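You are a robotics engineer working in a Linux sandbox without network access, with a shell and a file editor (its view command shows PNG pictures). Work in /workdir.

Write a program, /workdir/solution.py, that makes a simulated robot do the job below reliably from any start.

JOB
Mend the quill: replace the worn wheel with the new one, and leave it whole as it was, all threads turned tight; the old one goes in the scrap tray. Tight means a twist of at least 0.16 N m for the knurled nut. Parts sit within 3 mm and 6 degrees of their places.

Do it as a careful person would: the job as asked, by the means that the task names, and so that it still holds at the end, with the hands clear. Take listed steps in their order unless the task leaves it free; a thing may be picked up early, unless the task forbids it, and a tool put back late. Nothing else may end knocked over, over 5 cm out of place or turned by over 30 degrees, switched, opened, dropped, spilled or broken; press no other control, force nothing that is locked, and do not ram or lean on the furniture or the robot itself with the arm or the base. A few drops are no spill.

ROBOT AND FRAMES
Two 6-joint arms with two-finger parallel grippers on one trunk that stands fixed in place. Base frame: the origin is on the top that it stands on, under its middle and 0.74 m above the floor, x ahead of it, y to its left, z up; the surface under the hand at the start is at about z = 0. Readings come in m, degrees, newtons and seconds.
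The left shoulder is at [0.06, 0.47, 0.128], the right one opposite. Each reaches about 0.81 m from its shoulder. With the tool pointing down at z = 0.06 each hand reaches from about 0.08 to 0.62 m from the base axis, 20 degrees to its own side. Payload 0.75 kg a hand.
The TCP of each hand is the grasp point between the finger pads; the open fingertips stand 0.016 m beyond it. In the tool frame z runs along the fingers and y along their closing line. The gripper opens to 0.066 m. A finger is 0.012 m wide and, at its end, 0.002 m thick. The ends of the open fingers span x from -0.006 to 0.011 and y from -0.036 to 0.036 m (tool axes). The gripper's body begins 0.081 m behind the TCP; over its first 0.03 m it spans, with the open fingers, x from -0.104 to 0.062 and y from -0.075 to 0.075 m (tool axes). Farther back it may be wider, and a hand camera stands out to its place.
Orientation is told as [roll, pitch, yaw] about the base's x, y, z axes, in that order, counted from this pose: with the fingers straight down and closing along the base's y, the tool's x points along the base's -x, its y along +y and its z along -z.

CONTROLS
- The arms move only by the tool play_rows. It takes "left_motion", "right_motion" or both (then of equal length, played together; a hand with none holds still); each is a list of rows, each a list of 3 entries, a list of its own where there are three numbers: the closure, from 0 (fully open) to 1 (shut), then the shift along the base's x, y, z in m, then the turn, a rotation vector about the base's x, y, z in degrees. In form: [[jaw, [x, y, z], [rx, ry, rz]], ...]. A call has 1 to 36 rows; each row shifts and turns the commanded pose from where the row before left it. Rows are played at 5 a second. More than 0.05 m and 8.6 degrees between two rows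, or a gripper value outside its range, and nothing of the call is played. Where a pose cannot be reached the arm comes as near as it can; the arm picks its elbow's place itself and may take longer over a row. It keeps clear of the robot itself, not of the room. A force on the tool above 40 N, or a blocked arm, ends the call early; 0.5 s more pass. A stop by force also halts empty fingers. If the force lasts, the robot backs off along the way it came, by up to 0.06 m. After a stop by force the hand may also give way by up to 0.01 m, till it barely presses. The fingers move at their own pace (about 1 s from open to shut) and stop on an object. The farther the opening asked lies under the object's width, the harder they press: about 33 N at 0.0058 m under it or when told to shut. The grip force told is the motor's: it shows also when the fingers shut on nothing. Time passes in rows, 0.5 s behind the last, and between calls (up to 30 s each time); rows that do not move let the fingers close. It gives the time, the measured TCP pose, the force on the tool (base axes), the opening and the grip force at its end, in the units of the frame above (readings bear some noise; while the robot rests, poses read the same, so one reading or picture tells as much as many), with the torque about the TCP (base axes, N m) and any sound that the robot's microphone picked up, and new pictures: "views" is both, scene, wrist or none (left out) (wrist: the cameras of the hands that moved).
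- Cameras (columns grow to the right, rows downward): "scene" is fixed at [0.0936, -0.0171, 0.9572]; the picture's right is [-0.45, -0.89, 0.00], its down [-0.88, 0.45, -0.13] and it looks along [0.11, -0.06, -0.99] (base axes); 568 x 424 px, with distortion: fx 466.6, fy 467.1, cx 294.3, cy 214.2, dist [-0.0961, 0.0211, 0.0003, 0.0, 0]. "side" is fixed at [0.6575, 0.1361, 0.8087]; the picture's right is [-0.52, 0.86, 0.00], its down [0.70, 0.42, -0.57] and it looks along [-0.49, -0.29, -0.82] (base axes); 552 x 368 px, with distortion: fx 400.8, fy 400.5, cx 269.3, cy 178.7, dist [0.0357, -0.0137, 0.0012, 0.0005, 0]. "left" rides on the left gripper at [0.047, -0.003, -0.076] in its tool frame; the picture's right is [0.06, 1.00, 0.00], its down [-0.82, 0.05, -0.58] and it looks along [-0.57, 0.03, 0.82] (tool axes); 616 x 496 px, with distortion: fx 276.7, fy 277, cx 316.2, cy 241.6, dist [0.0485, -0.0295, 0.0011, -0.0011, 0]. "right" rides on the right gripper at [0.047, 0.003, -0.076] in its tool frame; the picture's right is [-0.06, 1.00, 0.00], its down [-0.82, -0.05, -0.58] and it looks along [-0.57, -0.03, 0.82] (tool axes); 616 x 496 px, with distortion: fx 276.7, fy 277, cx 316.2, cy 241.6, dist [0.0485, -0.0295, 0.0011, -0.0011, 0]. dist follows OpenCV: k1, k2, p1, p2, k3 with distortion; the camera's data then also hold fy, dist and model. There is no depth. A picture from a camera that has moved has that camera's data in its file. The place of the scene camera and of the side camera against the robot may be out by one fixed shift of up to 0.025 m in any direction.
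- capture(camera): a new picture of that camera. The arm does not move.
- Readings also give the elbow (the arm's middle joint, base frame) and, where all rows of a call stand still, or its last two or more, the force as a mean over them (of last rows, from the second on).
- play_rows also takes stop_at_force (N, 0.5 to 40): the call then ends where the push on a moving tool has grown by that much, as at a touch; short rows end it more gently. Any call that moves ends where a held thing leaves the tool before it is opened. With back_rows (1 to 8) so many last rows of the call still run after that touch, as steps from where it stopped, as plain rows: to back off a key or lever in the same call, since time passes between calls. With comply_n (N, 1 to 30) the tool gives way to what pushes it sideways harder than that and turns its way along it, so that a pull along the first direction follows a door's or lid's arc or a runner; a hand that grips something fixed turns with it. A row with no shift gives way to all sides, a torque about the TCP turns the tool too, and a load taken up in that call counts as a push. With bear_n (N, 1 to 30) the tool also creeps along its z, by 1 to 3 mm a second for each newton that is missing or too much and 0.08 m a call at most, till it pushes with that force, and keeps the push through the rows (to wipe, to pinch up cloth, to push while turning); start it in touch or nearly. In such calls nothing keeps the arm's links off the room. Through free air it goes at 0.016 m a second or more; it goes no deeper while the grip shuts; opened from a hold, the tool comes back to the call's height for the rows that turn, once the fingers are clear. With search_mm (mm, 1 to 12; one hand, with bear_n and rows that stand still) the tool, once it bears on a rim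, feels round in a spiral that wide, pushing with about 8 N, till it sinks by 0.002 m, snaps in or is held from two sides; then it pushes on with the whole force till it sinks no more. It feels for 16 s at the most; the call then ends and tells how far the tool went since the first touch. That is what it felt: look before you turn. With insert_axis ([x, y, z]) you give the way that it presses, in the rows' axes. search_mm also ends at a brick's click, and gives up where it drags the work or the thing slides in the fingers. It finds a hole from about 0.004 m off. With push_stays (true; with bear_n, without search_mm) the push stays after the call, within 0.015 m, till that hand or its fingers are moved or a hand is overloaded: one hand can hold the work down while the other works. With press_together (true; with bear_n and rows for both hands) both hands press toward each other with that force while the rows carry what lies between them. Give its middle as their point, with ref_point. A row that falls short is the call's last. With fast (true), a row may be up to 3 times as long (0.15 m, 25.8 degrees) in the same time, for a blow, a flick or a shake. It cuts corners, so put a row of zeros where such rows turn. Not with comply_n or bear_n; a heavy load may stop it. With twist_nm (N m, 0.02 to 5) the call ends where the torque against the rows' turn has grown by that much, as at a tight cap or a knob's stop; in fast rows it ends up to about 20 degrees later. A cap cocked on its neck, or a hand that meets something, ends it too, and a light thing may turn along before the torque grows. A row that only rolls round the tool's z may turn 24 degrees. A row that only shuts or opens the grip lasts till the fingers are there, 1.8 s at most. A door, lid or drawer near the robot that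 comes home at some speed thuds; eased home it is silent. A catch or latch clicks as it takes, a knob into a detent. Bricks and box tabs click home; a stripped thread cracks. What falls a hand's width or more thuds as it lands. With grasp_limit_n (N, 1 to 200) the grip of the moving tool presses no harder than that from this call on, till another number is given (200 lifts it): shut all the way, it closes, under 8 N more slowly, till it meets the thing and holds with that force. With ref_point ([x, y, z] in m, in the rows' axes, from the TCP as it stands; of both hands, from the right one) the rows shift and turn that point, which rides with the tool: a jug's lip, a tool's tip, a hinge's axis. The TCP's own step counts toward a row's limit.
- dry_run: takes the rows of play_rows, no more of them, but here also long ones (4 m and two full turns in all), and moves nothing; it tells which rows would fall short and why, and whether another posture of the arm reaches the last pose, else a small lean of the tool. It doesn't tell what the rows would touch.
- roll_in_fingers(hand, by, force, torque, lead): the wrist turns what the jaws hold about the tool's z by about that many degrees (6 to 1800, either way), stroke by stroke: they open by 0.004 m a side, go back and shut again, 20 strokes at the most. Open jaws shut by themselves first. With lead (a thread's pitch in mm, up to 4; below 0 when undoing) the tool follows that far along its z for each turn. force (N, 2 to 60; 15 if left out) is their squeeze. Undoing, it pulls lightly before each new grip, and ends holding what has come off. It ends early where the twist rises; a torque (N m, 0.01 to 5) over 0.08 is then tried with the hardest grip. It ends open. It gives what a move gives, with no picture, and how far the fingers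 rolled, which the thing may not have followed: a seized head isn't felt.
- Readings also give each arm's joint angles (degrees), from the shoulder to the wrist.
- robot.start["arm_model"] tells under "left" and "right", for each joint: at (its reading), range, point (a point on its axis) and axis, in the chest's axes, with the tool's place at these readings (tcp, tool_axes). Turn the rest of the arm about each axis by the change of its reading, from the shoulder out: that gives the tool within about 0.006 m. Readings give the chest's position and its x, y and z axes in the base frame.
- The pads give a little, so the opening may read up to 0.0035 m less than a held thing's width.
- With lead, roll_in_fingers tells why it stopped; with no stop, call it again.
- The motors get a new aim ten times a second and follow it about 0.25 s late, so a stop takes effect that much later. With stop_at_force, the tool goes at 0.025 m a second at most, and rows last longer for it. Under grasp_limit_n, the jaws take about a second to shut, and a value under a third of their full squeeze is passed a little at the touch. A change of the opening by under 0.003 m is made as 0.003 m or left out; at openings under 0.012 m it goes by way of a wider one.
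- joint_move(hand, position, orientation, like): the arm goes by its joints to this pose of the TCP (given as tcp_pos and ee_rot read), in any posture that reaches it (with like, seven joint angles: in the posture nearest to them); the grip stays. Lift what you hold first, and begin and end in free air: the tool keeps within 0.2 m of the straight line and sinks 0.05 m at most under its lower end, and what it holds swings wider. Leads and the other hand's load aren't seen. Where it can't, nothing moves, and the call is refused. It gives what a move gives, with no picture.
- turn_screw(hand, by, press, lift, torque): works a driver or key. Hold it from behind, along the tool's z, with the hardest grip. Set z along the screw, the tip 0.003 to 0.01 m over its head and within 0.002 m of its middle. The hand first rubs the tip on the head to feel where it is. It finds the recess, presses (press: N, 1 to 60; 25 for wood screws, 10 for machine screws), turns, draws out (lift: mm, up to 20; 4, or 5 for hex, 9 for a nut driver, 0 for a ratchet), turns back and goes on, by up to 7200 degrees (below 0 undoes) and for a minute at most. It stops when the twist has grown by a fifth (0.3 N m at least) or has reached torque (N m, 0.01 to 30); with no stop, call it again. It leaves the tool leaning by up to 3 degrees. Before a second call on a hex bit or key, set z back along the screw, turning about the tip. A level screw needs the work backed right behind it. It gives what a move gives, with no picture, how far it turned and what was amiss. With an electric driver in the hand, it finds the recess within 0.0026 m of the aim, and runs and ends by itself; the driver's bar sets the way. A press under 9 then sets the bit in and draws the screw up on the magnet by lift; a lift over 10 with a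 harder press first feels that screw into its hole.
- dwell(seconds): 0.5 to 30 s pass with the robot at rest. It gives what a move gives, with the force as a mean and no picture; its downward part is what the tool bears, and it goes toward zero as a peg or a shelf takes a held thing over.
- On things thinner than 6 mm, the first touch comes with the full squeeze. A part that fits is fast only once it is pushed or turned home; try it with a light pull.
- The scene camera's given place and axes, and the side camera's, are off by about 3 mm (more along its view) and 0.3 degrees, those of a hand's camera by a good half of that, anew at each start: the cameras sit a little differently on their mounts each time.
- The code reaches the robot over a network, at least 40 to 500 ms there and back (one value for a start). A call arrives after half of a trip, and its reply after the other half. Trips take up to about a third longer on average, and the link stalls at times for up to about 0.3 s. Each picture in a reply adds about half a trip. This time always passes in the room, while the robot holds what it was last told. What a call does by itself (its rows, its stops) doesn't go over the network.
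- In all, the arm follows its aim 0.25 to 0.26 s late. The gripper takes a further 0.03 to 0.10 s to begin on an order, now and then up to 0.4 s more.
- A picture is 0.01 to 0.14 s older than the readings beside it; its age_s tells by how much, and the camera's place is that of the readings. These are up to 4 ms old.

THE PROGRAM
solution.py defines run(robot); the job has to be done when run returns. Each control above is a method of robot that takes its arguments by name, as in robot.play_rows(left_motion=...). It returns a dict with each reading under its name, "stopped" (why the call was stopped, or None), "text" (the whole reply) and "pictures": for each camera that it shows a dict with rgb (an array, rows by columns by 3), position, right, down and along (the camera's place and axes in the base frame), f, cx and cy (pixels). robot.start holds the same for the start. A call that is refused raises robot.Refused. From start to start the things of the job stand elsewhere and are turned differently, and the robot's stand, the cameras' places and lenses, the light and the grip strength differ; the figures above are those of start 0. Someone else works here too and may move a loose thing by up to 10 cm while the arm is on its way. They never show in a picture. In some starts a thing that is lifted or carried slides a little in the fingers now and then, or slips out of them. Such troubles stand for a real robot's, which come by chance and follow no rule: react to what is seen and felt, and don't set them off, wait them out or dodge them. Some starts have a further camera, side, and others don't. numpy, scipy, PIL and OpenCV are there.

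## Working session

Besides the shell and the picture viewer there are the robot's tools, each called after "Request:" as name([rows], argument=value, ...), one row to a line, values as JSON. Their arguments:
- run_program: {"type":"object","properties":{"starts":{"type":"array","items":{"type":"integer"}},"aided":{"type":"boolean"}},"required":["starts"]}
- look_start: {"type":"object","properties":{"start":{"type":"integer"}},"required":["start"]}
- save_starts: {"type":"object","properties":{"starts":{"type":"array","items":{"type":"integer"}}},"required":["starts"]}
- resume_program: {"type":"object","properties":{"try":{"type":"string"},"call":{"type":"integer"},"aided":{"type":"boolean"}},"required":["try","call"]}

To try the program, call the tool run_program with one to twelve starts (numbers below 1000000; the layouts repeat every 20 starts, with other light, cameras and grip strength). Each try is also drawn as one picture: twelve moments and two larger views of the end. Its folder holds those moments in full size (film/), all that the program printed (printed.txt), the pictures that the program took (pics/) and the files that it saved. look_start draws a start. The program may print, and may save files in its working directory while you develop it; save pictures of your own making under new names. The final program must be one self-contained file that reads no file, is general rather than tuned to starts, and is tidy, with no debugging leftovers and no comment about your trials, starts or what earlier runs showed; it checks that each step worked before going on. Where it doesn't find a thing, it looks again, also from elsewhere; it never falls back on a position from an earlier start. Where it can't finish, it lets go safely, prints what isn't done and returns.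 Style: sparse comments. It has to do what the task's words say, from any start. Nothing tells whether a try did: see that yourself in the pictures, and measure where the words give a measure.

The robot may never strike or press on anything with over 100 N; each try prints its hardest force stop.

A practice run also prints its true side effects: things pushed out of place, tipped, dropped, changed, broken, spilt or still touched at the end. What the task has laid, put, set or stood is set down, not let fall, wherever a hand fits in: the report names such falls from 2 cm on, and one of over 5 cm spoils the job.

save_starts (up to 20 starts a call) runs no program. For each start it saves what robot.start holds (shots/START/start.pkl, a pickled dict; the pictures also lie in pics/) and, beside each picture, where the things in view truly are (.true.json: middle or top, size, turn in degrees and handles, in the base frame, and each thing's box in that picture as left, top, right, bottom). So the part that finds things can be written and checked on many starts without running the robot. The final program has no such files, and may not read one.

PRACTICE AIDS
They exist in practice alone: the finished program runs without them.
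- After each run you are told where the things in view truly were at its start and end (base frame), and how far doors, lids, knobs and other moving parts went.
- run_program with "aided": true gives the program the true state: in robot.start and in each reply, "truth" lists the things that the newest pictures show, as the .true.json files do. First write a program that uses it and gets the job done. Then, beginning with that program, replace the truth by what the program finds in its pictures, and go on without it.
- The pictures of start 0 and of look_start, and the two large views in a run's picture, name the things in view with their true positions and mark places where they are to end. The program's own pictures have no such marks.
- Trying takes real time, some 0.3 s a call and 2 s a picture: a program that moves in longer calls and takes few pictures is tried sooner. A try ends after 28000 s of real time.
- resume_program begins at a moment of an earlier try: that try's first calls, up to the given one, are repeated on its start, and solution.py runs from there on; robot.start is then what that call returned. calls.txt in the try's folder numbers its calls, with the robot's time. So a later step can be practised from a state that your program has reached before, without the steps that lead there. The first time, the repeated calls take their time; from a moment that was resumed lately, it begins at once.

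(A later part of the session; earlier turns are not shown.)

```bash
cd /workdir; cat dev/src/f_bench.py
```

```text
# ---------------------------------------------------------------- finding things and getting about

# The hand as nested prisms in its own frame: least x, greatest x, half width, and the z where each ends.
HAND = np.array([[-0.006, 0.013, 0.041, 0.016], [-0.02, 0.025, 0.055, -0.012], [-0.025, 0.03, 0.075, -0.045],
                 [-0.104, 0.062, 0.075, -0.075], [-0.135, 0.07, 0.075, -0.111]])
LOAD = np.array([[-0.03, 0.03, 0.036, 0.034]])
LEANS, HIGHEST = np.arange(-35, 51, 5) * DEG, 0.3


def ring(xy, radius, z):
    return circle(radius, z, "", count=24).points + np.r_[xy[:2], 0]


def column(xy, radius, foot, top):
    return np.vstack([ring(xy, radius, z) for z in np.arange(top, foot, -0.015)])


class Bench:
    """What is known of the bench, and the ways to look it over and move about it."""

    def __init__(self, robot):
        self.robot = robot
        self.arms = [Arm(robot, "left"), Arm(robot, "right")]
        self.gains = View(robot.start["pictures"]["scene"]).balance()
        self.quill, self.axis, self.tray, self.worker, self.before = None, BENCH_MIDDLE, None, None, None
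        self.stack, self.places, self.fallen = [WORN, FLANGE, NUT], {}, set()
        self.fixtures, self.spots = column((0, 0), 0.05, 0, 0.5), np.zeros((0, 2))

    def obstacles(self, but=None):
        """Points on what stands about; low things are charted lower than they are, to let the fingers near them."""
        points = [ring(top, part.radius, top[2] - 0.004) for part, top in self.places.items() if part is not but]
        points += [column(self.axis, part.radius + 0.003, part.seat, part.seat + part.height)
                   for part in self.stack if part is not but]
        if self.tray is not None:
            rim = rectangle(-TRAY_HALF[0], *TRAY_HALF, TRAY_RIM - 0.004, 16, "").points
            points.append(apply(self.tray, np.vstack([rim, -0.03 * UP])))
        return np.vstack([self.fixtures, *points])

    def solids(self):
        return BODY + [(part.radius + 0.001, part.seat, part.seat + part.height) for part in self.stack]

    @staticmethod
    def room(pose, obstacles, loaded=False):
        """The least distance between the hand and the obstacles."""
        x, y, z = apply(inv(pose), obstacles).T[:, :, None]
        least, greatest, half, end = np.vstack([HAND, LOAD] if loaded else [HAND]).T
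        beyond = np.stack([np.maximum(least - x, x - greatest), np.abs(y) - half, np.maximum(z - end, -WRIST - 0.05 - z)])
        return (norm(np.maximum(beyond, 0), axis=0) + np.minimum(beyond.max(0), 0)).min()

    def stances(self, arm, xy, part, leans, pose_at, cost=lambda yaw, lean: 0.0):
        """The yaws and leans at which the arm gets to pose_at(yaw, lean) near xy with room for the hand, best first."""
        obstacles, facing, options = self.obstacles(but=part), arm.facing(xy), []
        obstacles = obstacles[norm(obstacles[:, :2] - xy, axis=1) < 0.35]
        for turn, lean in itertools.product(np.arange(-160, 161, 5) * DEG, leans):
            price = cost(facing + turn, lean) + 0.004 * abs(turn) + 0.02 * max(abs(turn) - 2, 0)
            if price < np.inf:
                pose = pose_at(facing + turn, lean)
                room = self.room(pose, np.vstack([obstacles, -UP]))
                if room > 0.002:
                    options.append((price - min(room, 0.02), facing + turn, lean, pose[2, 3]))
        return ((yaw, lean) for _, yaw, lean, z in sorted(options) if arm.reaches(xy, z, yaw, lean))

    def travel(self, arm, target, part=None):
        """Bring the hand to a pose, over whatever is in the way."""
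        start, end, obstacles = arm.posture(arm.pose), arm.posture(target), self.obstacles(but=part)
        count = int(max(norm((end - start)[:2]) / 0.025, abs(end - start)[3:].max() / (16 * DEG))) + 1
        way = [hand_pose(point[:2], *point[2:]) for point in np.linspace(start, end, count + 1)]
        heights = []
        for pose in way:
            for ceiling, wanted in ((CRUISE, 0.03), (HIGHEST, 0.005)):
                while pose[2, 3] < ceiling and self.room(pose, obstacles, bool(arm.held)) < wanted:
                    pose = raised(pose, min(0.01, ceiling - pose[2, 3]))
            heights.append(pose[2, 3])
        heights = np.minimum(np.maximum.accumulate(heights), np.maximum.accumulate(heights[::-1])[::-1])
        way = [raised(pose, z - pose[2, 3]) for pose, z in zip(way, heights)]
        if norm((end - start)[:2]) < 0.02 and abs(end - start)[3:].max() < 20 * DEG:
            way = []
        elif heights[0] > start[2] + 0.01:
            arm.move(way[0])
        if not arm.move(*way[1:-1], *way[-1:] * bool(heights[-1] > end[2] + 0.005), target, pace=0.04):
            raise Setback(f"the {arm.side} arm met something on its way")

    def park(self, arm):
        home = hand_pose(arm.pivots[1, :2] * [1, 1.05] + [0.33, 0], 0.25, 0)
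        if norm(gap(arm.pose, home)[:3]) > 0.04:
            self.travel(arm, home)

    def views(self):
        """Pictures of the bench, from one place after another."""
        for arm in self.arms:
            self.park(arm)
        yield View(self.robot.capture(camera="scene")["pictures"]["scene"], self.gains)
        for arm, other in (self.arms, self.arms[::-1]):
            for turn, distance in ((20, 0.25), (50, 0.25), (80, 0.25), (65, 0.42), (40, 0.42)):
                yaw = -np.sign(arm.pivots[1, 1]) * turn * DEG
                self.park(other)
                self.travel(arm, hand_pose(arm.pivots[1, :2] + distance * heading(yaw), 0.26, yaw))
                yield arm.look()

    def survey(self):
        """Find the quill, and chart what stands tall and where the bench is bare."""
        for view in self.views():
            self.before = self.before or view
            (score, self.axis, yaw), = find_plate(view, BENCH_MIDDLE, BENCH_HALF * 0.75, np.arange(0, 360, 6) * DEG)
            if score > 0.95:
                break
        else:
            raise Trouble("the quill was not found")
        self.quill = frame(spin(UP * yaw), [*self.axis, 0])
        self.worker = min(self.arms, key=lambda arm: norm(self.axis - arm.pivots[1, :2]))
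        step = 0.005
        grid = grid_about(BENCH_MIDDLE, BENCH_HALF + 0.1, step)
        tints, wood, _ = wood_and_red(view, grid, 0)
        solid = cv2.morphologyEx(np.uint8(~wood), cv2.MORPH_CLOSE, disc(5))
        solid = cv2.morphologyEx(solid, cv2.MORPH_OPEN, disc(17)) * (norm(grid - self.axis, axis=2) > 0.11)
        # Large pale things are the leaflet, which slopes back from its foot, and the wall.
        pale = solid * (cv2.dilate(cv2.blur(tints[..., 0], (13, 13)), np.ones((15, 15))) > 0.25)
        pale = cv2.dilate(cv2.morphologyEx(pale, cv2.MORPH_CLOSE, disc(25)), np.ones((1, 7))) > 0
        rows = np.arange(len(grid))[:, None]
        depth = step * (rows - np.maximum.accumulate(rows * ~pale))
        slope = np.dstack([grid, np.minimum(1.4 * depth, 0.27)])
        plate = [np.insert(grid_about((0, 0), PLATE_HALF, 0.01).reshape(-1, 2), 2, PLATE_TOP - 0.005, 1),
                 rectangle(-PLATE_HALF[0], *PLATE_HALF, PLATE_TOP - 0.005, 16, "").points,
                 *(ring(BOLT_AT * signs, 0.006, 0.008)[::4] for signs in itertools.product((-1, 1), repeat=2))]
        body = [column(self.axis, radius + 0.003, foot, top) for radius, foot, top in [*BODY, (0.006, 0.12, STUD_TOP)]]
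        self.fixtures = np.vstack([self.fixtures, slope[::3, ::3][pale[::3, ::3]], apply(self.quill, np.vstack(plate)), *body])
        self.spots = grid[::2, ::2][step * cv2.distanceTransform(np.uint8(wood), cv2.DIST_L2, 5)[::2, ::2] > 0.055]
        if not any(self.notice(other, NEW, BENCH_MIDDLE, BENCH_HALF) for other in itertools.chain([view], self.views())):
            raise Trouble("the new wheel was not found")
        self.notice_tray(view, BENCH_MIDDLE, BENCH_HALF) or self.locate_tray()

    def open_at(self, xy):
        return norm(self.fixtures[self.fixtures[:, 2] > 0.05, :2] - xy, axis=1).min() > 0.011

    def notice(self, view, part, centre, half):
        """Note where a loose part lies, if the view shows it."""
        for score, xy in part.spot(view, centre[:2], half, count=3):
            rivals = [other.spot(view, xy, 0.004)[0][0] for other in PARTS if other is not part]
            if score > max(0.58, *rivals) and norm(xy - self.axis) > 0.045 and self.open_at(xy):
                self.places[part] = np.r_[xy, part.height]
                return True
        return False

    def notice_tray(self, view, centre, half):
        tray, share = find_tray(view, centre, half)
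        if share > 0.25:
            self.tray = tray
        return share > 0.25

    def changes(self, view, part):
        """Where the bench has come to look like a part since the survey, likeliest first."""
        step, z = 0.002, 0.7 * part.height + 0.003
        grid = grid_about(BENCH_MIDDLE, BENCH_HALF + 0.14, step)
        (now, shown), (then, _) = view.plan(view.shades, grid, z), self.before.plan(self.before.shades, grid, z)
        stack = [(other.radius + 0.002, other.seat, other.seat + other.height) for other in PARTS]
        shown &= ~behind(view.pose[:3, 3], np.insert(grid, 2, z, 2).reshape(-1, 3), self.quill, stack).reshape(shown.shape)
        for other, top in self.places.items():
            shown &= norm(grid - top[:2], axis=2) > other.radius + 0.003
        signs = np.float32(np.tanh((contrast(now, then) / 0.25) ** 2) * likeness(now, part.zones[-1][2]) * shown)
        score = np.subtract(*(cv2.GaussianBlur(signs, (0, 0), size * part.radius / step) for size in (0.6, 1.5)))
        score *= np.exp(-(norm(grid - self.axis, axis=2) / 0.45) ** 2)
        return [grid[cell] for cell in peaks(score, 3, 15) if score[cell] > 0.06 and self.open_at(grid[cell])]

    def guesses(self, part):
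        """Places where a lost part may lie, from one view after another."""
        if part in self.places:
            yield self.places.pop(part)[:2]
        for count, view in enumerate(self.views()):
            if count == 0:
                yield from self.changes(view, part)
            if self.notice(view, part, BENCH_MIDDLE, BENCH_HALF):
                yield self.places.pop(part)[:2]
            if count == 0:
                yield from self.axis + 0.06 * heading(np.arange(8) * np.pi / 4).T

    def locate_tray(self):
        if not any(self.notice_tray(view, BENCH_MIDDLE, BENCH_HALF) for view in self.views()):
            raise Trouble("the scrap tray was not found")

    def sight(self, arm, rough=False):
        """Look at the quill, and correct the arm's idea of its own pose by it."""
        view, pose, seen = arm.look(), arm.pose, self.quill
        arm.find_fingers(view)
        if rough:
            (_, xy, yaw), = find_plate(view, self.axis, 0.07, bearing(seen[:3, 0]) + np.arange(-9, 10, 3) * DEG, (0.94, 1, 1.06))
            seen = frame(spin(UP * yaw), [*xy, 0])
        edges = PLATE[~behind(view.pose[:3, 3], apply(seen, PLATE.points), seen, self.solids())]
        if rough:
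            seen = fit_edges(view, edges, seen, np.r_[[0.02] * 3, [0.1] * 3], [6, 4, 3])[0]
        if NUT in self.stack:
            edges += circle(0.0051, STUD_TOP, "light", count=24)
        reaches, sigma = ([10, 6, 4, 3, 2, 2], 0.01) if len(arm.sightings) < 3 else ([4, 3, 2, 2], 0.004)
        seen, share, information = fit_edges(view, edges, seen, np.repeat([sigma, 4 * sigma], 3), reaches,
                                             pivot=(seen @ inv(self.quill) @ pose)[:3, 3])
        if share > 0.7:
            arm.learn(self.quill @ inv(seen) @ pose, information)
            view.pose = arm.pose @ arm.mount
        return view, share > 0.7

    def calibrate(self, arm, lean=0.0):
        """Sight the quill from several sides, ending over it."""
        if arm.sightings:
            return
        arm.grip(FULL_OPENING)
        facing = arm.facing(self.axis)
        for back, aside, z, turn in ((0.05, 0, 0.24, 0), (0.06, 0.07, 0.21, -35), (0.06, -0.07, 0.21, 35), (0.1, 0, 0.19, 0),
                                     (0.03, 0, 0.2, 0), (0, 0, 0.17, 0)):
            xy = self.axis - (back + 0.15 * lean) * heading(facing) + aside * heading(facing + np.pi / 2)
            while arm.span(hand_pose(xy, z, facing + turn * DEG, lean)) > REACH + 0.005:
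                xy = xy - 0.01 * heading(facing)
            self.travel(arm, hand_pose(xy, z, facing + turn * DEG, lean))
            self.sight(arm, rough=not arm.sightings)
        if len(arm.sightings) < 3:
            raise Trouble(f"the {arm.side} hand's camera could not make out the quill")
```

```bash
cd /workdir; cat dev/src/g_job.py
```

```text
# ---------------------------------------------------------------- handling the parts

FOUND = 1.3
PAD_ENDS = np.array([[-0.001, 0, TIP], [0.011, 0, TIP]])


def reaching(part, lie, yaw, lean=0.0):
    """The tool's pose with the flat of its fingertips either side of a part that lies so."""
    tilt, hand = norm(lie[:2, 2]), hand_pose((0, 0), 0, yaw, lean)
    pad = [0.0015 + max(0.003 * tilt, 0.007 * np.sin(lean)), 0, TIP - part.bite - part.waist - 0.006 * tilt]
    hand[:3, 3] = apply(lie, UP * part.waist) - hand[:3, :3] @ pad
    return raised(hand, max(part.foot(lie) + 0.0025 - apply(hand, PAD_ENDS)[:, 2].min(), 0))


def setting(arm, xy, floor, yaw):
    """The tool's pose that has the held part on a floor, as nearly upright as the hand can lean."""
    hand = hand_pose((0, 0), 0, yaw, np.clip(arm.lean, LEANS[0], LEANS[-1]))
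    lowest = min(arm.held.foot(hand @ arm.grasp), *apply(hand, PAD_ENDS)[:, 2])
    return frame(hand[:3, :3], np.r_[xy - arm.held.middle(hand @ arm.grasp)[:2], floor - lowest])


def holding(grasp, top, yaw):
    """The tool's pose that has the grasped part upright with its top at this point."""
    axis = grasp[:3, 2]
    side = np.array([0, 1, 0]) - axis * axis[1]
    side /= norm(side)
    return frame(spin(UP * yaw), top) @ inv(frame(np.c_[np.cross(side, axis), side, axis], grasp[:3, 3]))


class Handling(Bench):
    """Picking parts up and setting them down."""

    def engage(self, arm):
        """Clear the way for an arm and have it ready; gives its yaw and lean at the quill."""
        self.park(next(other for other in self.arms if other is not arm))
        facing = arm.facing(self.axis)
        lean = 0.0
        while arm is not self.worker and arm.span(hand_pose(self.axis, CRUISE, facing, lean)) > REACH - 0.01 and lean < 0.6:
            lean += 5 * DEG
        self.calibrate(arm, lean)
        return facing, lean

    def locate(self, part):
        """Find a lost part, and how it lies from three sides."""
        for xy in self.guesses(part):
            guess = frame(place=[*xy, part.height + 0.01])
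            for arm in sorted(self.arms, key=lambda arm: norm(xy - arm.pivots[1, :2]) - 0.1 * bool(arm.sightings)):
                poses = self.outlooks(arm, xy, part)
                if poses:
                    self.engage(arm)
                    arm.grip(FULL_OPENING)
                    views = []
                    for pose in poses:
                        self.travel(arm, pose)
                        views.append(arm.look())
                    lie, score = part.lie(views, guess, 0.022)
                    if part is NUT and abs(lie[2, 2]) > 0.85 and boss_is_up(views, lie) != (lie[2, 2] < 0):
                        lie = along(-lie[:3, 2], apply(lie, -UP * part.height))
                    middle = part.middle(lie)
                    if score > FOUND and norm(middle[:2] - self.axis) > 0.034:
                        self.places[part] = middle * [1, 1, 2] - UP * part.foot(lie)
                        return lie
                    break
        raise Trouble(f"the {part.name} was not found")

    def outlooks(self, arm, xy, part):
        """Poses on three sides of a place from which the hand camera has it in clear view."""
        obstacles, outline, poses = self.obstacles(), ring(xy, 0.7 * part.radius, part.height), []
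        for lean, turn in itertools.product((0, 15 * DEG, 30 * DEG), np.arange(-110, 111, 10) * DEG):
            yaw = arm.facing(xy) + turn
            pose = hand_pose(xy - (0.025 + 0.16 * lean) * heading(yaw), CRUISE - 0.005, yaw, lean)
            if (arm.span(pose) < REACH and self.room(pose, obstacles) > 0.015
                    and not behind((pose @ arm.mount)[:3, 3], outline, self.quill, self.solids()).any()):
                poses.append(pose)
            if turn > 105 * DEG and len(poses) > 4:
                return [poses[k] for k in (0, len(poses) // 2, -1)]
        return []

    def way_to(self, arm, part, lie):
        """The best yaw and lean to take a part at: across its width, and so that it can be set down upright."""
        def cost(yaw, lean):
            x, y, z = (inv(hand_pose((0, 0), 0, yaw, lean)) @ lie)[:3, 2]
            upright = np.arctan2(-x, -z)
            if abs(y) > 0.97:
                return 0.12 - 0.5 * (abs(y) - 1) + 0.06 * abs(lean)
            if abs(y) > (0.12 if part.radius > 0.025 else 0.26):
                return np.inf
            unrighted = abs(upright - np.clip(upright, LEANS[0], LEANS[-1]))
            return (0.08 * abs(y) + 0.012 * bool(lean) + 0.03 * abs(lean) + 0.01 * abs(upright)
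                    + 0.02 * unrighted + 0.1 * max(unrighted - 0.6, 0))

        poses = self.stances(arm, part.middle(lie)[:2], part, LEANS, lambda *stance: reaching(part, lie, *stance), cost)
        return next(poses, None)

    def way_down(self, arm, xy):
        """The best yaw to set the held part down at."""
        part, lean = arm.held, np.clip(arm.lean, LEANS[0], LEANS[-1])
        return next(self.stances(arm, xy, part, [lean], lambda yaw, _: setting(arm, xy, TRAY_FLOOR, yaw)), [None])[0]

    @staticmethod
    def close_on(arm, part, width):
        arm.relax()
        if abs(arm.grip(0) - width + 0.001) > 0.003:
            raise Setback(f"the fingers missed the {part.name}")

    @staticmethod
    def come_round(arm, part, pose, height):
        """Bring the open fingers down round a part from this far above."""
        arm.settle(raised(pose, height + 0.008), 0.0012, 0.004, DEG, tries=4)
        if arm.lower(raised(pose, 0.002), 0.005) > 0.003:
            raise Setback(f"the fingers met something above the {part.name}")

    @staticmethod
    def hold(arm, part, lie):
        """Note that the part is held; the fingers have squared it up in their closing direction."""
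        grasp = inv(arm.pose) @ lie
        axis = grasp[:3, 2] * ([0, 1, 0] if abs(grasp[1, 2]) > 0.7 else [1, 0, 1])
        axis /= norm(axis)
        arm.held, arm.width = part, arm.opening
        arm.grasp = along(axis, part.middle(grasp) * [1, 0, 1] + axis * part.height / 2)

    def take(self, arm, part, lie, yaw, lean):
        pose = reaching(part, lie, yaw, lean)
        self.come_round(arm, part, pose, part.bite + part.radius * norm(lie[:2, 2]))
        arm.settle(pose, 0.001, 0.0015, 0.7 * DEG, tries=4)
        self.close_on(arm, part, part.height if abs(pose[:3, 1] @ lie[:3, 2]) > 0.7 else 2 * part.radius)
        self.hold(arm, part, lie)

    @staticmethod
    def examine(arm):
        """Measure how the part sits in the fingers."""
        view = arm.look()
        view.pose = arm.mount
        steps = offsets_grid(np.arange(-20, 21) * 0.0005, [0], np.arange(-8, 20) * 0.001, [0], np.arange(-3, 4) * 6 * DEG, [0])
        steps = steps[steps[:, 2] < TIP + 0.002 - arm.grasp[2, 3]]
        if len(steps) and abs(arm.lean) < 50 * DEG and abs(arm.grasp[1, 2]) < 0.7:
            grasp, share = arm.held.fit(view, arm.grasp, np.r_[0.002, 0.0007, 0.002, 0.3 * DEG, 2 * DEG, 0], steps)
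            if share > 0.55:
                arm.grasp = grasp
        view.pose = arm.pose @ arm.mount
        return view

    @staticmethod
    def lift(arm, height):
        if not arm.move(raised(arm.pose, height), pace=0.015):
            raise Setback(f"the {arm.side} hand was held back")

    def release(self, arm, height):
        arm.held = None
        arm.grip(min(arm.opening + 0.013, FULL_OPENING))
        self.lift(arm, height + 0.02)

    @staticmethod
    def measure(view, part, top):
        """The exact pose of an upright part whose top is about there."""
        ray = (top - view.pose[:3, 3]) / (top - view.pose[:3, 3])[2]
        steps = offsets_grid(*[np.arange(-8, 9) * 0.0008] * 2, np.arange(-3, 7) * 0.002)
        steps = np.c_[steps[:, :2], np.zeros((len(steps), 4))] + np.outer(steps[:, 2], np.r_[ray, 0, 0, 0])
        pose, share = part.fit(view, frame(place=top), np.r_[0.002, 0.002, 0.002, 0, 0, 0], steps)
        if share < 0.55:
            raise Setback(f"the {part.name} could not be made out")
        return pose

    def pick(self, arm, part, lie, yaw, lean):
        """Pick a loose part up; False if it lies elsewhere than was thought."""
        arm.grip(min(2 * part.radius + 0.022, FULL_OPENING))
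        height = part.bite + part.radius * norm(lie[:2, 2])
        for above in (0.07, height + 0.016):
            self.travel(arm, raised(reaching(part, lie, yaw, lean), above), part)
            view = arm.look()
            if part in self.fallen:
                lie, score = part.lie([view], lie, 0.01, known=True)
                if score < 0.8 * FOUND:
                    return False
            elif above < 0.07:
                lie = self.measure(view, part, lie[:3, 3])
            elif not self.notice(view, part, lie[:3, 3], 0.14):
                self.fallen.add(part)
                return False
            elif norm((self.places[part] - lie[:3, 3])[:2]) > 0.02:
                return False
            else:
                lie = frame(place=self.places[part])
        self.take(arm, part, lie, yaw, lean)
        del self.places[part]
        self.lift(arm, 0.04)
        return True

    def put(self, arm, xy, floor, yaw):
        """Set the held part down from just above the place; one that is not yet upright tips over by itself."""
        part, pose = arm.held, setting(arm, xy, floor, yaw)
        if arm.lower(raised(pose, 0.008), 0.009) > 0.012 or arm.lower(raised(pose, -0.012)) > 0.021:
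            self.lift(arm, 0.03)
            raise Setback(f"something is in the way of the {part.name}")
        lie = pose @ arm.grasp
        self.places[part] = np.r_[xy, floor + part.height]
        self.fallen = self.fallen - {part} if lie[2, 2] > 0.98 else self.fallen | {part}
        self.release(arm, part.bite + part.radius * norm(lie[:2, 2]))

    def free_spot(self, arm, taker):
        """A bare place near the quill with room for the hand, in easy reach of the arm that is to take the part."""
        spots = self.spots
        gaps = KDTree(self.obstacles()[:, :2]).query(spots)[0]
        out = norm(spots - taker.pivots[1, :2], axis=1)
        cost = norm(spots - self.axis, axis=1) + 3 * np.maximum(0.09 - gaps, 0) + 2 * np.maximum(np.abs(out - 0.37) - 0.08, 0)
        near = norm(spots - arm.pivots[1, :2], axis=1) < 0.55 + 0.17 * abs(np.sin(np.clip(arm.lean, LEANS[0], LEANS[-1])))
        for k in np.argsort(cost):
            yaw = self.way_down(arm, spots[k]) if near[k] and gaps[k] > 0.05 else None
            if yaw is not None:
                return spots[k], yaw
        raise Trouble(f"there is no room to put the {arm.held.name} down")

    def put_aside(self, arm, taker):
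        part = arm.held
        for _ in range(4):
            xy, yaw = self.free_spot(arm, taker)
            self.travel(arm, setting(arm, xy, 0.045, yaw))
            view = self.examine(arm)
            for other in set(self.places) - self.fallen:
                self.notice(view, other, xy, 0.08)
            if norm(self.obstacles()[:, :2] - xy, axis=1).min() > 0.04:
                return self.put(arm, xy, 0, yaw)
        raise Setback(f"no free place was found for the {part.name}")

    def fetch(self, part, taker, leeway=4 * DEG):
        """Get a loose part into this arm's hand, with no more lean than leeway; if need be by way of a better place."""
        for _ in range(8):
            if part not in self.places:
                self.fallen.add(part)
            lie = self.locate(part) if part in self.fallen else frame(place=self.places[part])
            for arm in sorted(self.arms, key=lambda arm: arm is not taker):
                stance = self.way_to(arm, part, lie)
                if stance:
                    break
            else:
                raise Trouble(f"the {part.name} lies where no hand gets at it")
            self.engage(arm)
            if self.pick(arm, part, lie, *stance):
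                if arm is taker and abs(arm.lean) < leeway and abs(arm.grasp[1, 2]) < 0.7:
                    return self.fallen.discard(part)
                self.put_aside(arm, taker)
        raise Setback(f"the {part.name} could not be picked up")


# ---------------------------------------------------------------- the job

WHOLE = [NEW, FLANGE, NUT]
SWEEP, TURN, PITCH, THREAD = 160 * DEG, 360 * DEG, 0.00175, 0.0106
NUT_CLEAR, TIGHT_READING, SEATED = 0.044, 0.28, 0.0028
SHIFTS = [np.zeros(2)] * 2 + [size * heading(k * 2.4) for k, size in enumerate(np.linspace(0.001, 0.0025, 8))]


class Job(Handling):
    def __init__(self, robot):
        super().__init__(robot)
        self.scrapped, self.tight, self.jammed = False, False, False

    def seat(self, part, lift=0.0):
        return frame(place=[*self.axis, part.seat + part.height + lift])

    def inspect(self, part):
        """Look whether a part is the topmost on the spindle; gives how far above its seat it stands, or None.

        Unless it is seen to be seated, the answer is confirmed from other sides.
        """
        arm, lifts, gone = self.worker, [], 1.0
        yaw = self.engage(arm)[0]
        steps = offsets_grid([0], [0], np.arange(-0.002, STUD_TOP + 0.003 - part.seat, 0.0005), [0], [0], [0])
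        for turn in (0, 40 * DEG, -40 * DEG):
            self.travel(arm, hand_pose(self.axis, CRUISE, yaw + turn))
            if arm.opening < min(2 * part.radius + 0.01, FULL_OPENING - 0.002):
                arm.grip(min(2 * part.radius + 0.014, FULL_OPENING))
            view = self.sight(arm)[0]
            pose, share = part.fit(view, self.seat(part), np.r_[0.0003, 0.0003, 0.002, 0, 0, 0], steps)
            lifts.append(pose[2, 3] - self.seat(part)[2, 3] if share > 0.4 and part.shows(view, pose[:3, 3]) else gone)
            if lifts[0] < SEATED or (turn and np.ptp(lifts) < 0.0015):
                break
        self.stack = [other for other in self.stack if other is not part]
        if np.median(lifts) == gone:
            return None
        self.stack.append(part)
        self.places.pop(part, None)
        self.fallen.discard(part)
        return np.median(lifts)

    def round_nut(self):
        """Bring the worker's fingers round the nut; gives its height above its seat, or None if it is gone."""
        arm = self.worker
        lift = self.inspect(NUT)
        if lift is not None:
            lift = np.clip(lift, 0, THREAD)
            self.come_round(arm, NUT, reaching(NUT, self.seat(NUT, lift), arm.posture(arm.pose)[3]), NUT.bite)
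        return lift

    def grip_nut(self, lift, twist):
        arm = self.worker
        arm.relax()
        arm.grip(NUT_CLEAR)
        if not arm.roll_to(twist):
            raise Setback("the fingers met something beside the nut")
        arm.settle(reaching(NUT, self.seat(NUT, lift), arm.posture(arm.pose)[3]), 0.001, 0.0015, 0.7 * DEG, 6)
        self.close_on(arm, NUT, 2 * NUT.radius)

    def wrench(self, step, count):
        """Turn the gripped nut in small steps, giving the twist that the wrist feels, while the fingers stay round it."""
        arm = self.worker
        start, felt = arm.pose, []
        for _ in range(count):
            arm.roll_to(arm.twist + step)
            felt.append(-arm.torque[2] * np.sign(step))
            yield felt
            if norm(gap(start, arm.pose)[:2]) > 0.003:
                return

    def loosen(self, lift):
        for _ in range(6):
            self.grip_nut(lift, -SWEEP)
            if any(len(felt) > 5 and max(felt[-3:]) < 0.16 for felt in self.wrench(8 * DEG, 14)):
                return
        raise Trouble("the nut does not come loose")

    def unscrew(self):
        """Turn the nut off stroke by stroke; near the thread's end it is tried with a light pull after each short turn."""
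        arm = self.worker
        lift = self.round_nut()
        if lift is None:
            return
        least = THREAD if lift < SEATED else THREAD - 0.002
        lift *= lift > SEATED
        if lift < least:
            self.loosen(lift)
            lift += (arm.twist + SWEEP) / TURN * PITCH
        else:
            self.grip_nut(lift, -SWEEP)
        for _ in range(24):
            self.hold(arm, NUT, self.seat(NUT, min(lift, THREAD)))
            if lift > least and self.draw_off(arm, 0.008):
                return
            arm.held = None
            if arm.twist > SWEEP - 20 * DEG:
                self.grip_nut(min(lift, THREAD), -SWEEP)
            angle = min(SWEEP - arm.twist, max(least - lift, 0) / PITCH * TURN + 70 * DEG)
            arm.roll_to(arm.twist + angle, rise=angle / TURN * PITCH)
            if arm.opening < 2 * NUT.radius - 0.004:
                raise Setback("the fingers slipped off the nut")
            lift += angle / TURN * PITCH
        raise Setback("the nut does not come off")

    def draw_off(self, arm, pull):
        """Slide the held part up off the spindle; False, and no longer held, if it stays when the aim is pull above it."""
        part, start = arm.held, arm.pose
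        way = STUD_TOP + 0.014 - (start @ arm.grasp)[2, 3] + part.height
        risen, refused, strain = 0.0, 0.0, np.zeros(6)
        while risen < way - 0.004:
            wanted = 0.005 if risen < 0.003 or refused else 0.01
            moved = arm.move(raised(start, risen + wanted), pace=0.005)
            rise = arm.pose[2, 3] - start[2, 3] - risen
            risen += rise
            refused, strain = (refused + wanted - rise, strain + arm.unspent) if rise < wanted / 3 else (0.0, np.zeros(6))
            if not moved or refused > pull:
                arm.held, arm.lag = None, arm.lag + strain * moved
                arm.relax()
                return False
        self.stack.remove(part)
        return True

    def strip(self, arm, part):
        """Take the flange or a wheel off the spindle."""
        lift = self.inspect(part)
        if lift is None:
            return
        yaw, lean = self.engage(arm)
        lie = self.seat(part, lift * (lift > SEATED))
        pose = reaching(part, lie, yaw, lean)
        if arm is not self.worker:
            arm.grip(FULL_OPENING)
            self.travel(arm, raised(pose, CRUISE - pose[2, 3]))
        arm.move(raised(pose, part.bite + 0.018), pace=0.012)
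        if arm is not self.worker or lift > SEATED:
            lie = self.measure(arm.look(), part, lie[:3, 3])
        self.take(arm, part, lie, yaw, lean)
        if not self.draw_off(arm, 0.024):
            raise Setback(f"the {part.name} does not come off")

    def tray_arm(self):
        return min(self.arms, key=lambda arm: norm(self.tray[:2, 3] - arm.pivots[1, :2]))

    def remove(self, part):
        if part is NUT:
            self.unscrew()
        else:
            self.strip(self.tray_arm() if part is WORN else self.worker, part)
        self.jammed = False
        if part is not WORN and self.worker.held:
            self.put_aside(self.worker, self.worker)

    def scrap(self, part):
        arm = next((arm for arm in self.arms if arm.held), self.tray_arm())
        if not arm.held:
            try:
                self.fetch(part, arm, leeway=75 * DEG)
            except Trouble:
                self.scrapped = self.in_tray(next(self.views()), part)
                if self.scrapped:
                    return
                raise
        for _ in range(4):
            yaw = self.way_down(arm, self.tray[:2, 3])
            if yaw is None:
                break
            self.travel(arm, setting(arm, self.tray[:2, 3] - (0.02 + 0.07 * arm.lean) * heading(yaw), 0.068, yaw), part)
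            tray, share = find_tray(self.examine(arm), self.tray[:2, 3], 0.12, pull=1.0)
            if share > 0.15 and norm((tray - self.tray)[:2, 3]) < 0.015:
                self.travel(arm, setting(arm, tray[:2, 3], 0.048, yaw), part)
                self.put(arm, tray[:2, 3], TRAY_FLOOR, yaw)
                self.lift(arm, 0.05)
                self.scrapped = self.in_tray(arm.look(), part) or self.in_tray(next(self.views()), part)
                if self.scrapped:
                    return
                break
            self.locate_tray()
        raise Setback(f"the {part.name} did not get into the tray")

    def in_tray(self, view, part):
        (score, xy), = part.spot(view, self.tray[:2, 3], 0.07, in_tray=True)
        _, wood, red = wood_and_red(view, grid_about(xy, 0.045, 0.002), TRAY_FLOOR)
        return score > 0.55 and red.sum() > max(wood.sum(), 0.1 * red.size)

    def slide_on(self, part, entry, end):
        """Lower the held part over the spindle: its foot finds the edge at the height entry and goes down to end."""
        arm = self.worker
        yaw, through = arm.facing(self.axis), max(entry - 0.006, end - 0.004)

        def pose(foot, shift=(0, 0)):
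            return holding(arm.grasp, np.r_[self.axis + shift, foot + part.height], yaw)

        self.travel(arm, pose(STUD_TOP + 0.02))
        for shift in SHIFTS:
            self.examine(arm)
            arm.settle(pose(STUD_TOP + 0.011, shift), 0.001, 0.004)
            if arm.lower(pose(entry + 0.006, shift), 0.005) < 0.003:
                arm.settle(pose(entry + 0.004, shift), 0.0004, 0.002, 0.4 * DEG)
                foot = through + arm.lower(pose(through, shift), 0.002)
                if end < through and foot < entry - 0.003:
                    foot = end - 0.006 + arm.lower(pose(end - 0.006, shift), 0.004)
                if foot < (entry + end) / 2 and foot < end + 0.006:
                    return
            arm.move(raised(arm.pose, pose(STUD_TOP + 0.012)[2, 3] - arm.pose[2, 3]), pace=0.006)
        raise Setback(f"the {part.name} does not go on")

    def fit_on(self, part):
        self.fetch(part, self.worker)
        self.slide_on(part, *((STUD_TOP, NUT.seat + THREAD) if part is NUT else (SHOULDER_TOP, part.seat)))
        self.release(self.worker, part.bite)
        self.stack.append(part)
        if part is not NUT:
            self.check(part)

    def check(self, part):
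        lift = self.inspect(part)
        self.jammed = lift is not None and part is not NUT and lift > SEATED

    def screw_down(self, part):
        arm = self.worker
        lift, met = self.round_nut(), False
        if lift is None:
            return
        for _ in range(14):
            self.grip_nut(lift, SWEEP)
            if met and any(len(felt) > 2 and np.mean(felt[-3:]) > TIGHT_READING for felt in self.wrench(-3 * DEG, 14)):
                break
            if lift > THREAD - 0.0025:
                arm.lower(raised(arm.pose, -0.006), stay=True)
            height = arm.pose[2, 3]
            met = not arm.roll_to(-SWEEP, 9 * DEG, rise=-(arm.twist + SWEEP) / TURN * PITCH, twist_nm=0.15)
            if arm.pose[2, 3] > height + 0.001:
                arm.lower(raised(arm.pose, height - 0.004 - arm.pose[2, 3]))
                continue
            lift = max(lift - (SWEEP - arm.twist) / TURN * PITCH, 0)
        else:
            raise Setback("the nut does not get tight")
        arm.relax()
        self.release(arm, part.bite)
        lift = self.inspect(part)
        self.tight, self.jammed = lift is not None and lift < SEATED, lift is not None and lift >= SEATED

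    def next_step(self):
        """What is to be done next, and to which part."""
        if self.jammed or self.stack != WHOLE[:len(self.stack)]:
            return self.remove, self.stack[-1]
        if not self.scrapped:
            return self.scrap, WORN
        if self.stack != WHOLE:
            return self.fit_on, WHOLE[len(self.stack)]
        return self.screw_down, NUT

    def clear_hands(self):
        for arm in self.arms:
            if arm.held:
                self.put_aside(arm, self.tray_arm() if arm.held is WORN else self.worker)
            elif arm.pose[2, 3] < CRUISE - 0.015:
                arm.grip(FULL_OPENING)
                self.lift(arm, min(0.06, CRUISE - arm.pose[2, 3]))

    def recover(self, part):
        """After a setback: free the hands, and see whether the part is on the spindle or where else."""
        self.fallen.add(part)
        self.clear_hands()
        if part not in self.places:
            self.check(part)
        if part not in self.stack and part not in self.places:
            self.locate(part)

    def work(self):
        if self.worker is None:
            self.survey()
        doubtful = None
        for _ in range(40):
            step, part = (self.recover, doubtful) if doubtful else self.next_step()
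            try:
                step(part)
                doubtful = None
            except (Setback, self.robot.Refused) as setback:
                print(f"Trying again: {setback}")
                doubtful = part
            if self.tight:
                return
        raise Trouble("too many setbacks")

    def left_undone(self):
        tasks = [(WORN not in self.stack, "taking the worn wheel off"), (self.scrapped, "putting it in the scrap tray")]
        tasks += [(self.stack[:k + 1] == WHOLE[:k + 1], f"fitting the {part.name}") for k, part in enumerate(WHOLE)]
        return [task for done, task in tasks + [(self.tight, "tightening the nut")] if not done]

    def withdraw(self):
        """Set down what is still held, if need be where the hand is, and take the hands away."""
        for _ in range(2):
            try:
                self.clear_hands()
                for arm in self.arms:
                    self.park(arm)
                return
            except (Trouble, Setback, self.robot.Refused):
                for arm in self.arms:
                    if arm.held:
                        arm.held = None
                        arm.lower(raised(arm.pose, -arm.pose[2, 3]), 0.006)
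                        arm.grip(min(arm.opening + 0.013, FULL_OPENING))


def run(robot):
    job = Job(robot)
    try:
        job.work()
    except (Trouble, Setback, robot.Refused) as trouble:
        print(f"Stopped: {trouble}")
    job.withdraw()
    undone = job.left_undone()
    print("Not done: " + ", ".join(undone) if undone else "The quill is mended and the worn wheel is in the scrap tray.")
```

```bash
cd /workdir; cat dev/tracer.py dev/chaos.py dev/t29.py dev/tr.sh dev/ev.sh dev/ld.sh dev/sub.py dev/lib.py; ls runs/028_start74 | head -50
```

```text
import pickle,sys,io,os,time
np.set_printoptions(suppress=True,linewidth=220,legacy="1.25")
def fmt(g):return np.r_[g[:3]*1000,g[3:]/DEG].round(2)
LOG=open('trace.txt','w');SHOTS=[];JOB=[None];NCALL=[0]
def log(*a):print(*a,file=LOG,flush=True)
def where():
    f=sys._getframe(2);o=[]
    while f:
        n=f.f_code.co_name
        if n in('run','main','work'):break
        if not n.startswith(('_','<')) and n not in('call','send','play'):o.append(n)
        f=f.f_back
    return '.'.join(o[::-1][-4:])
_call0=Arm.call
def _call(self,name,**k):
    try:return _call0(self,name,**k)
    finally:
        NCALL[0]+=1;r=self.reply;J=JOB[0];P=self.pose;ax=np.r_[J.axis,0] if J.axis is not None else np.zeros(3)
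        s='%d t%.0f %s %-38s'%(NCALL[0],r['time_s'],self.side[0],where())
        pos=self.posture(P);s+=' tcp %s yaw %.0f tilt %s'%(((P[:3,3]-ax)*1e3).round(1),pos[3]/DEG,(P[:2,2]/DEG).round(1))
        if self.held:G=P@self.grasp;s+=' foot %s ax %s'%(((apply(G,[0,0,-self.held.height])-ax)*1e3).round(1),(G[:2,2]/DEG).round(1))
        log(s,'F',self.force,'Tz',self.torque[2],'op',self.opening,r[self.side+'_finger_force'],r['stopped'] or '',*[f'{k}={v}' for k,v in r.items() if not k.startswith(('left','right','chest','time_s','stopped','text','pictures','truth'))])
Arm.call=_call
_look0=Arm.look
def _look(self):
    v=_look0(self);SHOTS.append(dict(tag=where(),n=NCALL[0],pic=self.reply['pictures'][self.side],cam=v.pose.copy(),pose=self.pose,mount=self.mount.copy(),truth=self.reply.get('truth'),grasp=self.grasp,held=self.held and self.held.name,axis=JOB[0].axis,Q=JOB[0].quill))
    if self.reply.get('truth'):log('   truth',[(t['name'][:6],t['centre'],t.get('tilt')) for t in self.reply['truth'] if 'centre' in t and t['name'][:4] in('new ','worn','knur','whee','scra')])
    return v
Arm.look=_look
def wrap(cls,name,show):
    f=getattr(cls,name)
    def _w(self,*a,**k):
        pre=self.pose if isinstance(self,Arm) else None
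        r=f(self,*a,**k);log('   ',name,show(self,a,r,pre));return r
    setattr(cls,name,_w)
wrap(Arm,'learn',lambda s,a,r,pre:'surprise %s'%fmt(gap(pre,a[0])))
wrap(Part,'fit',lambda s,a,r,pre:'%s moved %s share %.2f'%(s.name,fmt(gap(a[1],r[0])),r[1]))
wrap(Bench,'sight',lambda s,a,r,pre:r[1])
wrap(Bench,'notice',lambda s,a,r,pre:'%s %s %s'%(a[1].name,r,s.places.get(a[1],np.zeros(1)).round(4)))
wrap(Bench,'notice_tray',lambda s,a,r,pre:'%s %s'%(r,s.tray is not None and s.tray[:2,3]))
wrap(Handling,'way_to',lambda s,a,r,pre:r and (np.array(r)/DEG).round())
wrap(Part,'lie',lambda s,a,r,pre:'%s mid %s axis %s tilt %.0f score %.2f'%(s.name,((s.middle(r[0])-np.r_[JOB[0].axis,0])*1e3).round(1),r[0][:3,2].round(2),np.arccos(r[0][2,2])/DEG,r[1]))
wrap(Bench,'changes',lambda s,a,r,pre:[((x-s.axis)*1e3).round() for x in r])
class Pk(pickle.Pickler):
    def persistent_id(s,o):
        if isinstance(o,Part):return('part',PARTS.index(o))
        if isinstance(o,Arm):return('arm',JOB[0].arms.index(o))
        if o is JOB[0].robot:return('robot',0)
        if isinstance(o,View):return('view',{k:v for k,v in o.__dict__.items() if k not in('shades','channels')})
def checkpoint(name):
    J=JOB[0];log('=== checkpoint',name,'call',NCALL[0])
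    Pk(open(f'ck_{name}.pkl','wb')).dump((J.__dict__,[{k:v for k,v in a.__dict__.items() if k!='reply'} for a in J.arms],NCALL[0]))
def restore(robot,path):
    J=Job.__new__(Job);arms=[Arm.__new__(Arm),Arm.__new__(Arm)]
    class U(pickle.Unpickler):
        def persistent_load(s,p):
            if p[0]=='view':v=View.__new__(View);v.__dict__.update(p[1],channels={});return v
            return {'part':PARTS,'arm':arms,'robot':[robot]}[p[0]][p[1]]
    d,ad,NCALL[0]=U(open(path,'rb')).load();J.__dict__.update(d)
    for a,x in zip(arms,ad):a.__dict__.update(x);a.reply=robot.start
    JOB[0]=J;return J
class Rob:
    def __init__(s,r):s.r=r;s.start=r.start;s.Refused=r.Refused
    def __getattr__(s,n):return getattr(s.r,n)
    def capture(s,**k):
        NCALL[0]+=1;r=s.r.capture(**k);log(NCALL[0],'capture');SHOTS.append(dict(tag='scene',n=NCALL[0],pic=r['pictures'][k['camera']],truth=r.get('truth')));return r
def ck(name,label):
    f=getattr(Job,name)
    def _w(self,*a,**k):checkpoint(label(a));return f(self,*a,**k)
    setattr(Job,name,_w)
for _n in('remove','fit_on','scrap','screw_down','slide_on','recover'):ck(_n,lambda a,n=_n:'%s_%s_%d'%(n,a[0].name[:3],NCALL[0]))
wrap(Job,'inspect',lambda s,a,r,pre:'%s %s'%(a[0].name,r))
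wrap(Job,'in_tray',lambda s,a,r,pre:'%s %s'%(r,WORN.spot(a[0],s.tray[:2,3],.07,True)))
wrap(Arm,'lower',lambda s,a,r,pre:'left %.1f'%(r*1e3))
wrap(Bench,'travel',lambda s,a,r,pre:'miss %s'%fmt(gap(a[1],a[0].pose)))
MOVES=[]
_play=Arm.play
def _p(self,aims,*a,**k):
    q0,l0=self.joints.copy(),self.lag.copy();r=_play(self,aims,*a,**k)
    if r and len(aims)>1:MOVES.append(dict(side=self.side,q0=q0,l0=l0,aims=np.array(aims),q1=self.joints.copy(),held=self.held and self.held.name,tag=where(),off=self.offsets.copy()))
    return r
Arm.play=_p
_print=print
def print(*a,**k):
    _print(*a,**k)
    if 'file' not in k:log('!!!',*a)
_init=Job.__init__
def _i(self,robot):_init(self,robot);JOB[0]=self
Job.__init__=_i
_run=run
def main(robot):_run(robot)
def finish(J):
    try:J.work()
    except Trouble as e:print('Stopped',e)
    J.withdraw();print(J.left_undone())
def run(robot):
    try:main(Rob(robot))
    finally:pickle.dump(SHOTS,open('shots.pkl','wb'));pickle.dump(MOVES,open('moves.pkl','wb'))


RNG=np.random.default_rng(int(time.time()*1000)%2**31);CH=dict(rows=None,drops=0,target=None,max=5,p=.8,setbacks=0)
_hold=Handling.hold
def _h(arm,part,lie):
    _hold(arm,part,lie)
    CH['rows']=int(RNG.integers(0,11)) if part in CH['target'] and RNG.random()<CH['p'] and CH['drops']<CH['max'] else None
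Handling.hold=staticmethod(_h)
_send=Arm.send
def _s(self,steps,**o):
    w=where()
    if self.held and CH['rows'] is not None and ('travel' in w or ('draw_off' in w and RNG.random()<.1)):
        if CH['rows']<len(steps):
            k=CH['rows'];CH['rows']=None;CH['drops']+=1;CH['setbacks']=0;part=self.held;self.held=None
            if len(steps)>1 and k==0:k=1
            st=(steps+[np.zeros(6)]*3)[:k+3][-36:];jaw=1-(2*part.radius+.004)/FULL_OPENING
            self.call('play_rows',**{self.side+'_motion':[[self.jaw if i<k else jaw,s[:3].tolist(),(s[3:]/DEG).tolist()] for i,s in enumerate(st)]})
            for s in st:self.aimed=spin(s[3:])@self.aimed
            self.lag=np.zeros(6);self.grip(0);at=self.pose[:3,3]-np.r_[JOB[0].axis,0]
            r=self.robot.capture(camera='scene');CH['last']=(part.name,w,at.round(3))
            log('DROP',part.name,w,at.round(3))
            raise Setback(f"the {part.name} slipped out of the fingers")
        CH['rows']-=len(steps)
    return _send(self,steps,**o)
Arm.send=_s
_rec=Job.recover
def _r(self,part):
    CH['setbacks']+=1
    if CH['setbacks']>CH.get('patience',4):raise Trouble('chaos: gave up')
    _rec(self,part)
    if 'last' in CH:
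        v=next(self.views());T=SHOTS[-1]['truth'] or []
        q=[t for t in self.robot.start['truth'] if t['name'][:4] in('knur','worn')];me=[t for t in T if part.name.split()[0] in t['name']]
        log('LAND',*CH.pop('last'),'->',[(np.round(np.array(t['centre'])-np.r_[q[0]['centre'][:2],0],3),t['tilt'],t['foot_top_z']) for t in me if 'centre' in t],'call',NCALL[0])
Job.recover=_r
def main(robot):
    CH['target']=[[NUT],[FLANGE],[NEW,WORN],[NUT]][int(RNG.integers(0,4))];log('target',[p.name for p in CH['target']])
    _run(robot)
from lib import *
class Rb:
    def __init__(s,pic):s.start=start(0);s.pic=pic
    def capture(s,camera):return {'pictures':{'scene':s.pic}}
Bench.park=lambda s,a:None
ims=[];lab=[];seen=set()
def bench(run):
    S=pickle.load(open(run+'/shots.pkl','rb'))
    J=Job(Rb(S[0]['pic']));J.gains=View(S[0]['pic']).balance();J.survey();return J,S
if __name__=='__main__':
  for run in sorted(glob.glob('/workdir/runs/02[345]_*'))+sorted(glob.glob('/workdir/runs/01[46]_*')):
    k=int(run.split('start')[1])%20
    if k in seen:continue
    try:J,S=bench(run)
    except Exception as e:print(run,repr(e));continue
    seen.add(k);ob=J.fixtures[(norm(J.fixtures[:,:2]-J.axis,axis=1)>.09)]
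    r=min(J.room(hand_pose(J.axis,.139,y*DEG),ob) for y in range(0,360,10))
    tall=J.fixtures[J.fixtures[:,2]>.05]
    w=J.way_to(J.worker,NEW,frame(place=J.places[NEW]))
    print(run[-11:],'room at quill %.0f'%(r*1e3),'new to tall %.0f'%(norm(tall[:,:2]-J.places[NEW][:2],axis=1).min()*1e3),np.round(np.array(w)/DEG) if w else None)
    im=np.ascontiguousarray(S[0]['pic']['rgb'][...,::-1]);v=View(S[0]['pic'])
    for p,q in zip(v.project(ob*[1,1,0]),ob):cv2.circle(im,tuple(map(int,p)),1,(255-int(min(q[2],.27)*900),0,int(min(q[2],.27)*900)),-1)
    ims.append(im);lab.append(run[-7:])
  mont(ims[:12],4,'m.png',.68,lab)
#!/bin/bash
# tr.sh RUN from to
awk -v a=$2 -v b=$3 '/^[0-9]/{n=$1} n>=a&&n<=b' /workdir/runs/$1/trace.txt | sed -E "s/\('(new|wheel|knur|worn|scra)[^']*', /(\1 /g; s/ +/ /g; s/\[ /[/g; s/ \]/]/g; s/, / /g; s/ stops so far.*//; s/; the commanded pose.*//" | cut -c1-${4:-210}
for r in "$@"; do echo "== $r"; grep -h '===\|!!!\|stopped\|^ *inspect\|^ *in_tray' /workdir/runs/$r/trace.txt | sed -E 's/ +/ /g; s/=== checkpoint ([a-z_0-9]+).*/\1/; s/^([0-9]+) t[0-9]+ (.) ([a-z_.]+) tcp.*stopped in row [0-9]+ \([a-z ]*\): (.{25}).*/STOP \1 \3 \4/; s/(\.[0-9]{4})[0-9]+/\1/g; s/ ?in_tray ([A-Za-z]+) \[\(([0-9.]+).*/tray \1 \2/; s/ ?inspect /i:/' | tr '\n' '|' ; echo; done
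# ld.sh RUN.. : drops, landings and what followed
for r in "$@"; do echo "== $r"; grep -h 'LAND\|!!!\|^ *lie\|way_to\|stopped in' /workdir/runs/$r/trace.txt | grep -v 'torque grew' | sed -E 's/ +/ /g; s/\[ /[/g; s/ \]/]/g; s/array//g; s/Trying again: //; s/^([0-9]+) t[0-9]+ (.) ([a-z_.]+) tcp.*stopped in row [0-9]+ \([a-z ]*\): (.{25}).*/STOP \1 \3 \4/; s/ ?lie (.{3})[a-z ]* mid (\[[^]]*\]) axis \[[^]]*\] tilt ([0-9]+) score/ \1\2 t\3/; s/ way_to/ W/; s/LAND ([a-z]+)[a-z_. ]+\[[^]]*\] -> \[\(\(/LAND \1 /' | grep -v 'slipped out' | awk '/^LAND|^!!!|^STOP/{printf "\n"}{printf "%s",$0}END{print ""}' | cut -c1-${W:-330}; done
def sub(p,pairs):
    s=open(p).read()
    for a,b in pairs:
        assert s.count(a)==1,(p,a,s.count(a))
        s=s.replace(a,b)
    open(p,'w').write(s)
def between(p,a,b,new):
    s=open(p).read();i=s.index(a);j=s.index(b,i)
    open(p,'w').write(s[:i]+new+s[j:])
import glob,pickle,json,os,sys,time
for _f in sorted(glob.glob('/workdir/dev/src/*.py')): exec(compile(open(_f).read(),_f,'exec'))
sys.path.insert(0,'/workdir/dev')
from mont import mont
np.set_printoptions(suppress=True,linewidth=200)
def start(s):return pickle.load(open(f'/workdir/shots/{s}/start.pkl','rb'))
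def truth(s):
    seen={}
    for f in glob.glob(f'/workdir/shots/{s}/pics/*.true.json'):
        for x in json.load(open(f))['things']: seen[x['name']]=np.array(x.get('centre',x.get('top')))
    return seen
def draw(view,pts,half=110,zoom=3,centre=None,gamma=.8):
    uv=view.project(pts);c=(uv.mean(0) if centre is None else view.project(centre)).round()
    im=cv2.getRectSubPix(np.uint8(255*(view.rgb[...,::-1]/255)**gamma),(2*half+1,2*half+1),tuple(c))
    im=cv2.resize(im,None,fx=zoom,fy=zoom,interpolation=cv2.INTER_CUBIC)
    for u in uv:cv2.circle(im,tuple(((u-c+half+.5)*zoom-.5).round().astype(int).tolist()),1,(0,0,255),-1)
    return im
calls.txt
ck_fit_on_fla_232.pkl
ck_fit_on_new_186.pkl
ck_fit_on_nut_273.pkl
ck_fit_on_nut_352.pkl
ck_fit_on_nut_378.pkl
ck_fit_on_nut_495.pkl
ck_fit_on_nut_518.pkl
ck_fit_on_nut_542.pkl
ck_fit_on_nut_651.pkl
ck_recover_nut_301.pkl
ck_recover_nut_378.pkl
ck_recover_nut_476.pkl
ck_recover_nut_516.pkl
ck_recover_nut_540.pkl
ck_recover_nut_86.pkl
ck_remove_fla_101.pkl
ck_remove_wor_128.pkl
ck_scrap_wor_170.pkl
ck_screw_down_nut_647.pkl
ck_slide_on_fla_244.pkl
ck_slide_on_new_201.pkl
ck_slide_on_nut_615.pkl
film
film.png
moves.pkl
pics
printed.txt
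shots.pkl
solution.py
trace.txt
```

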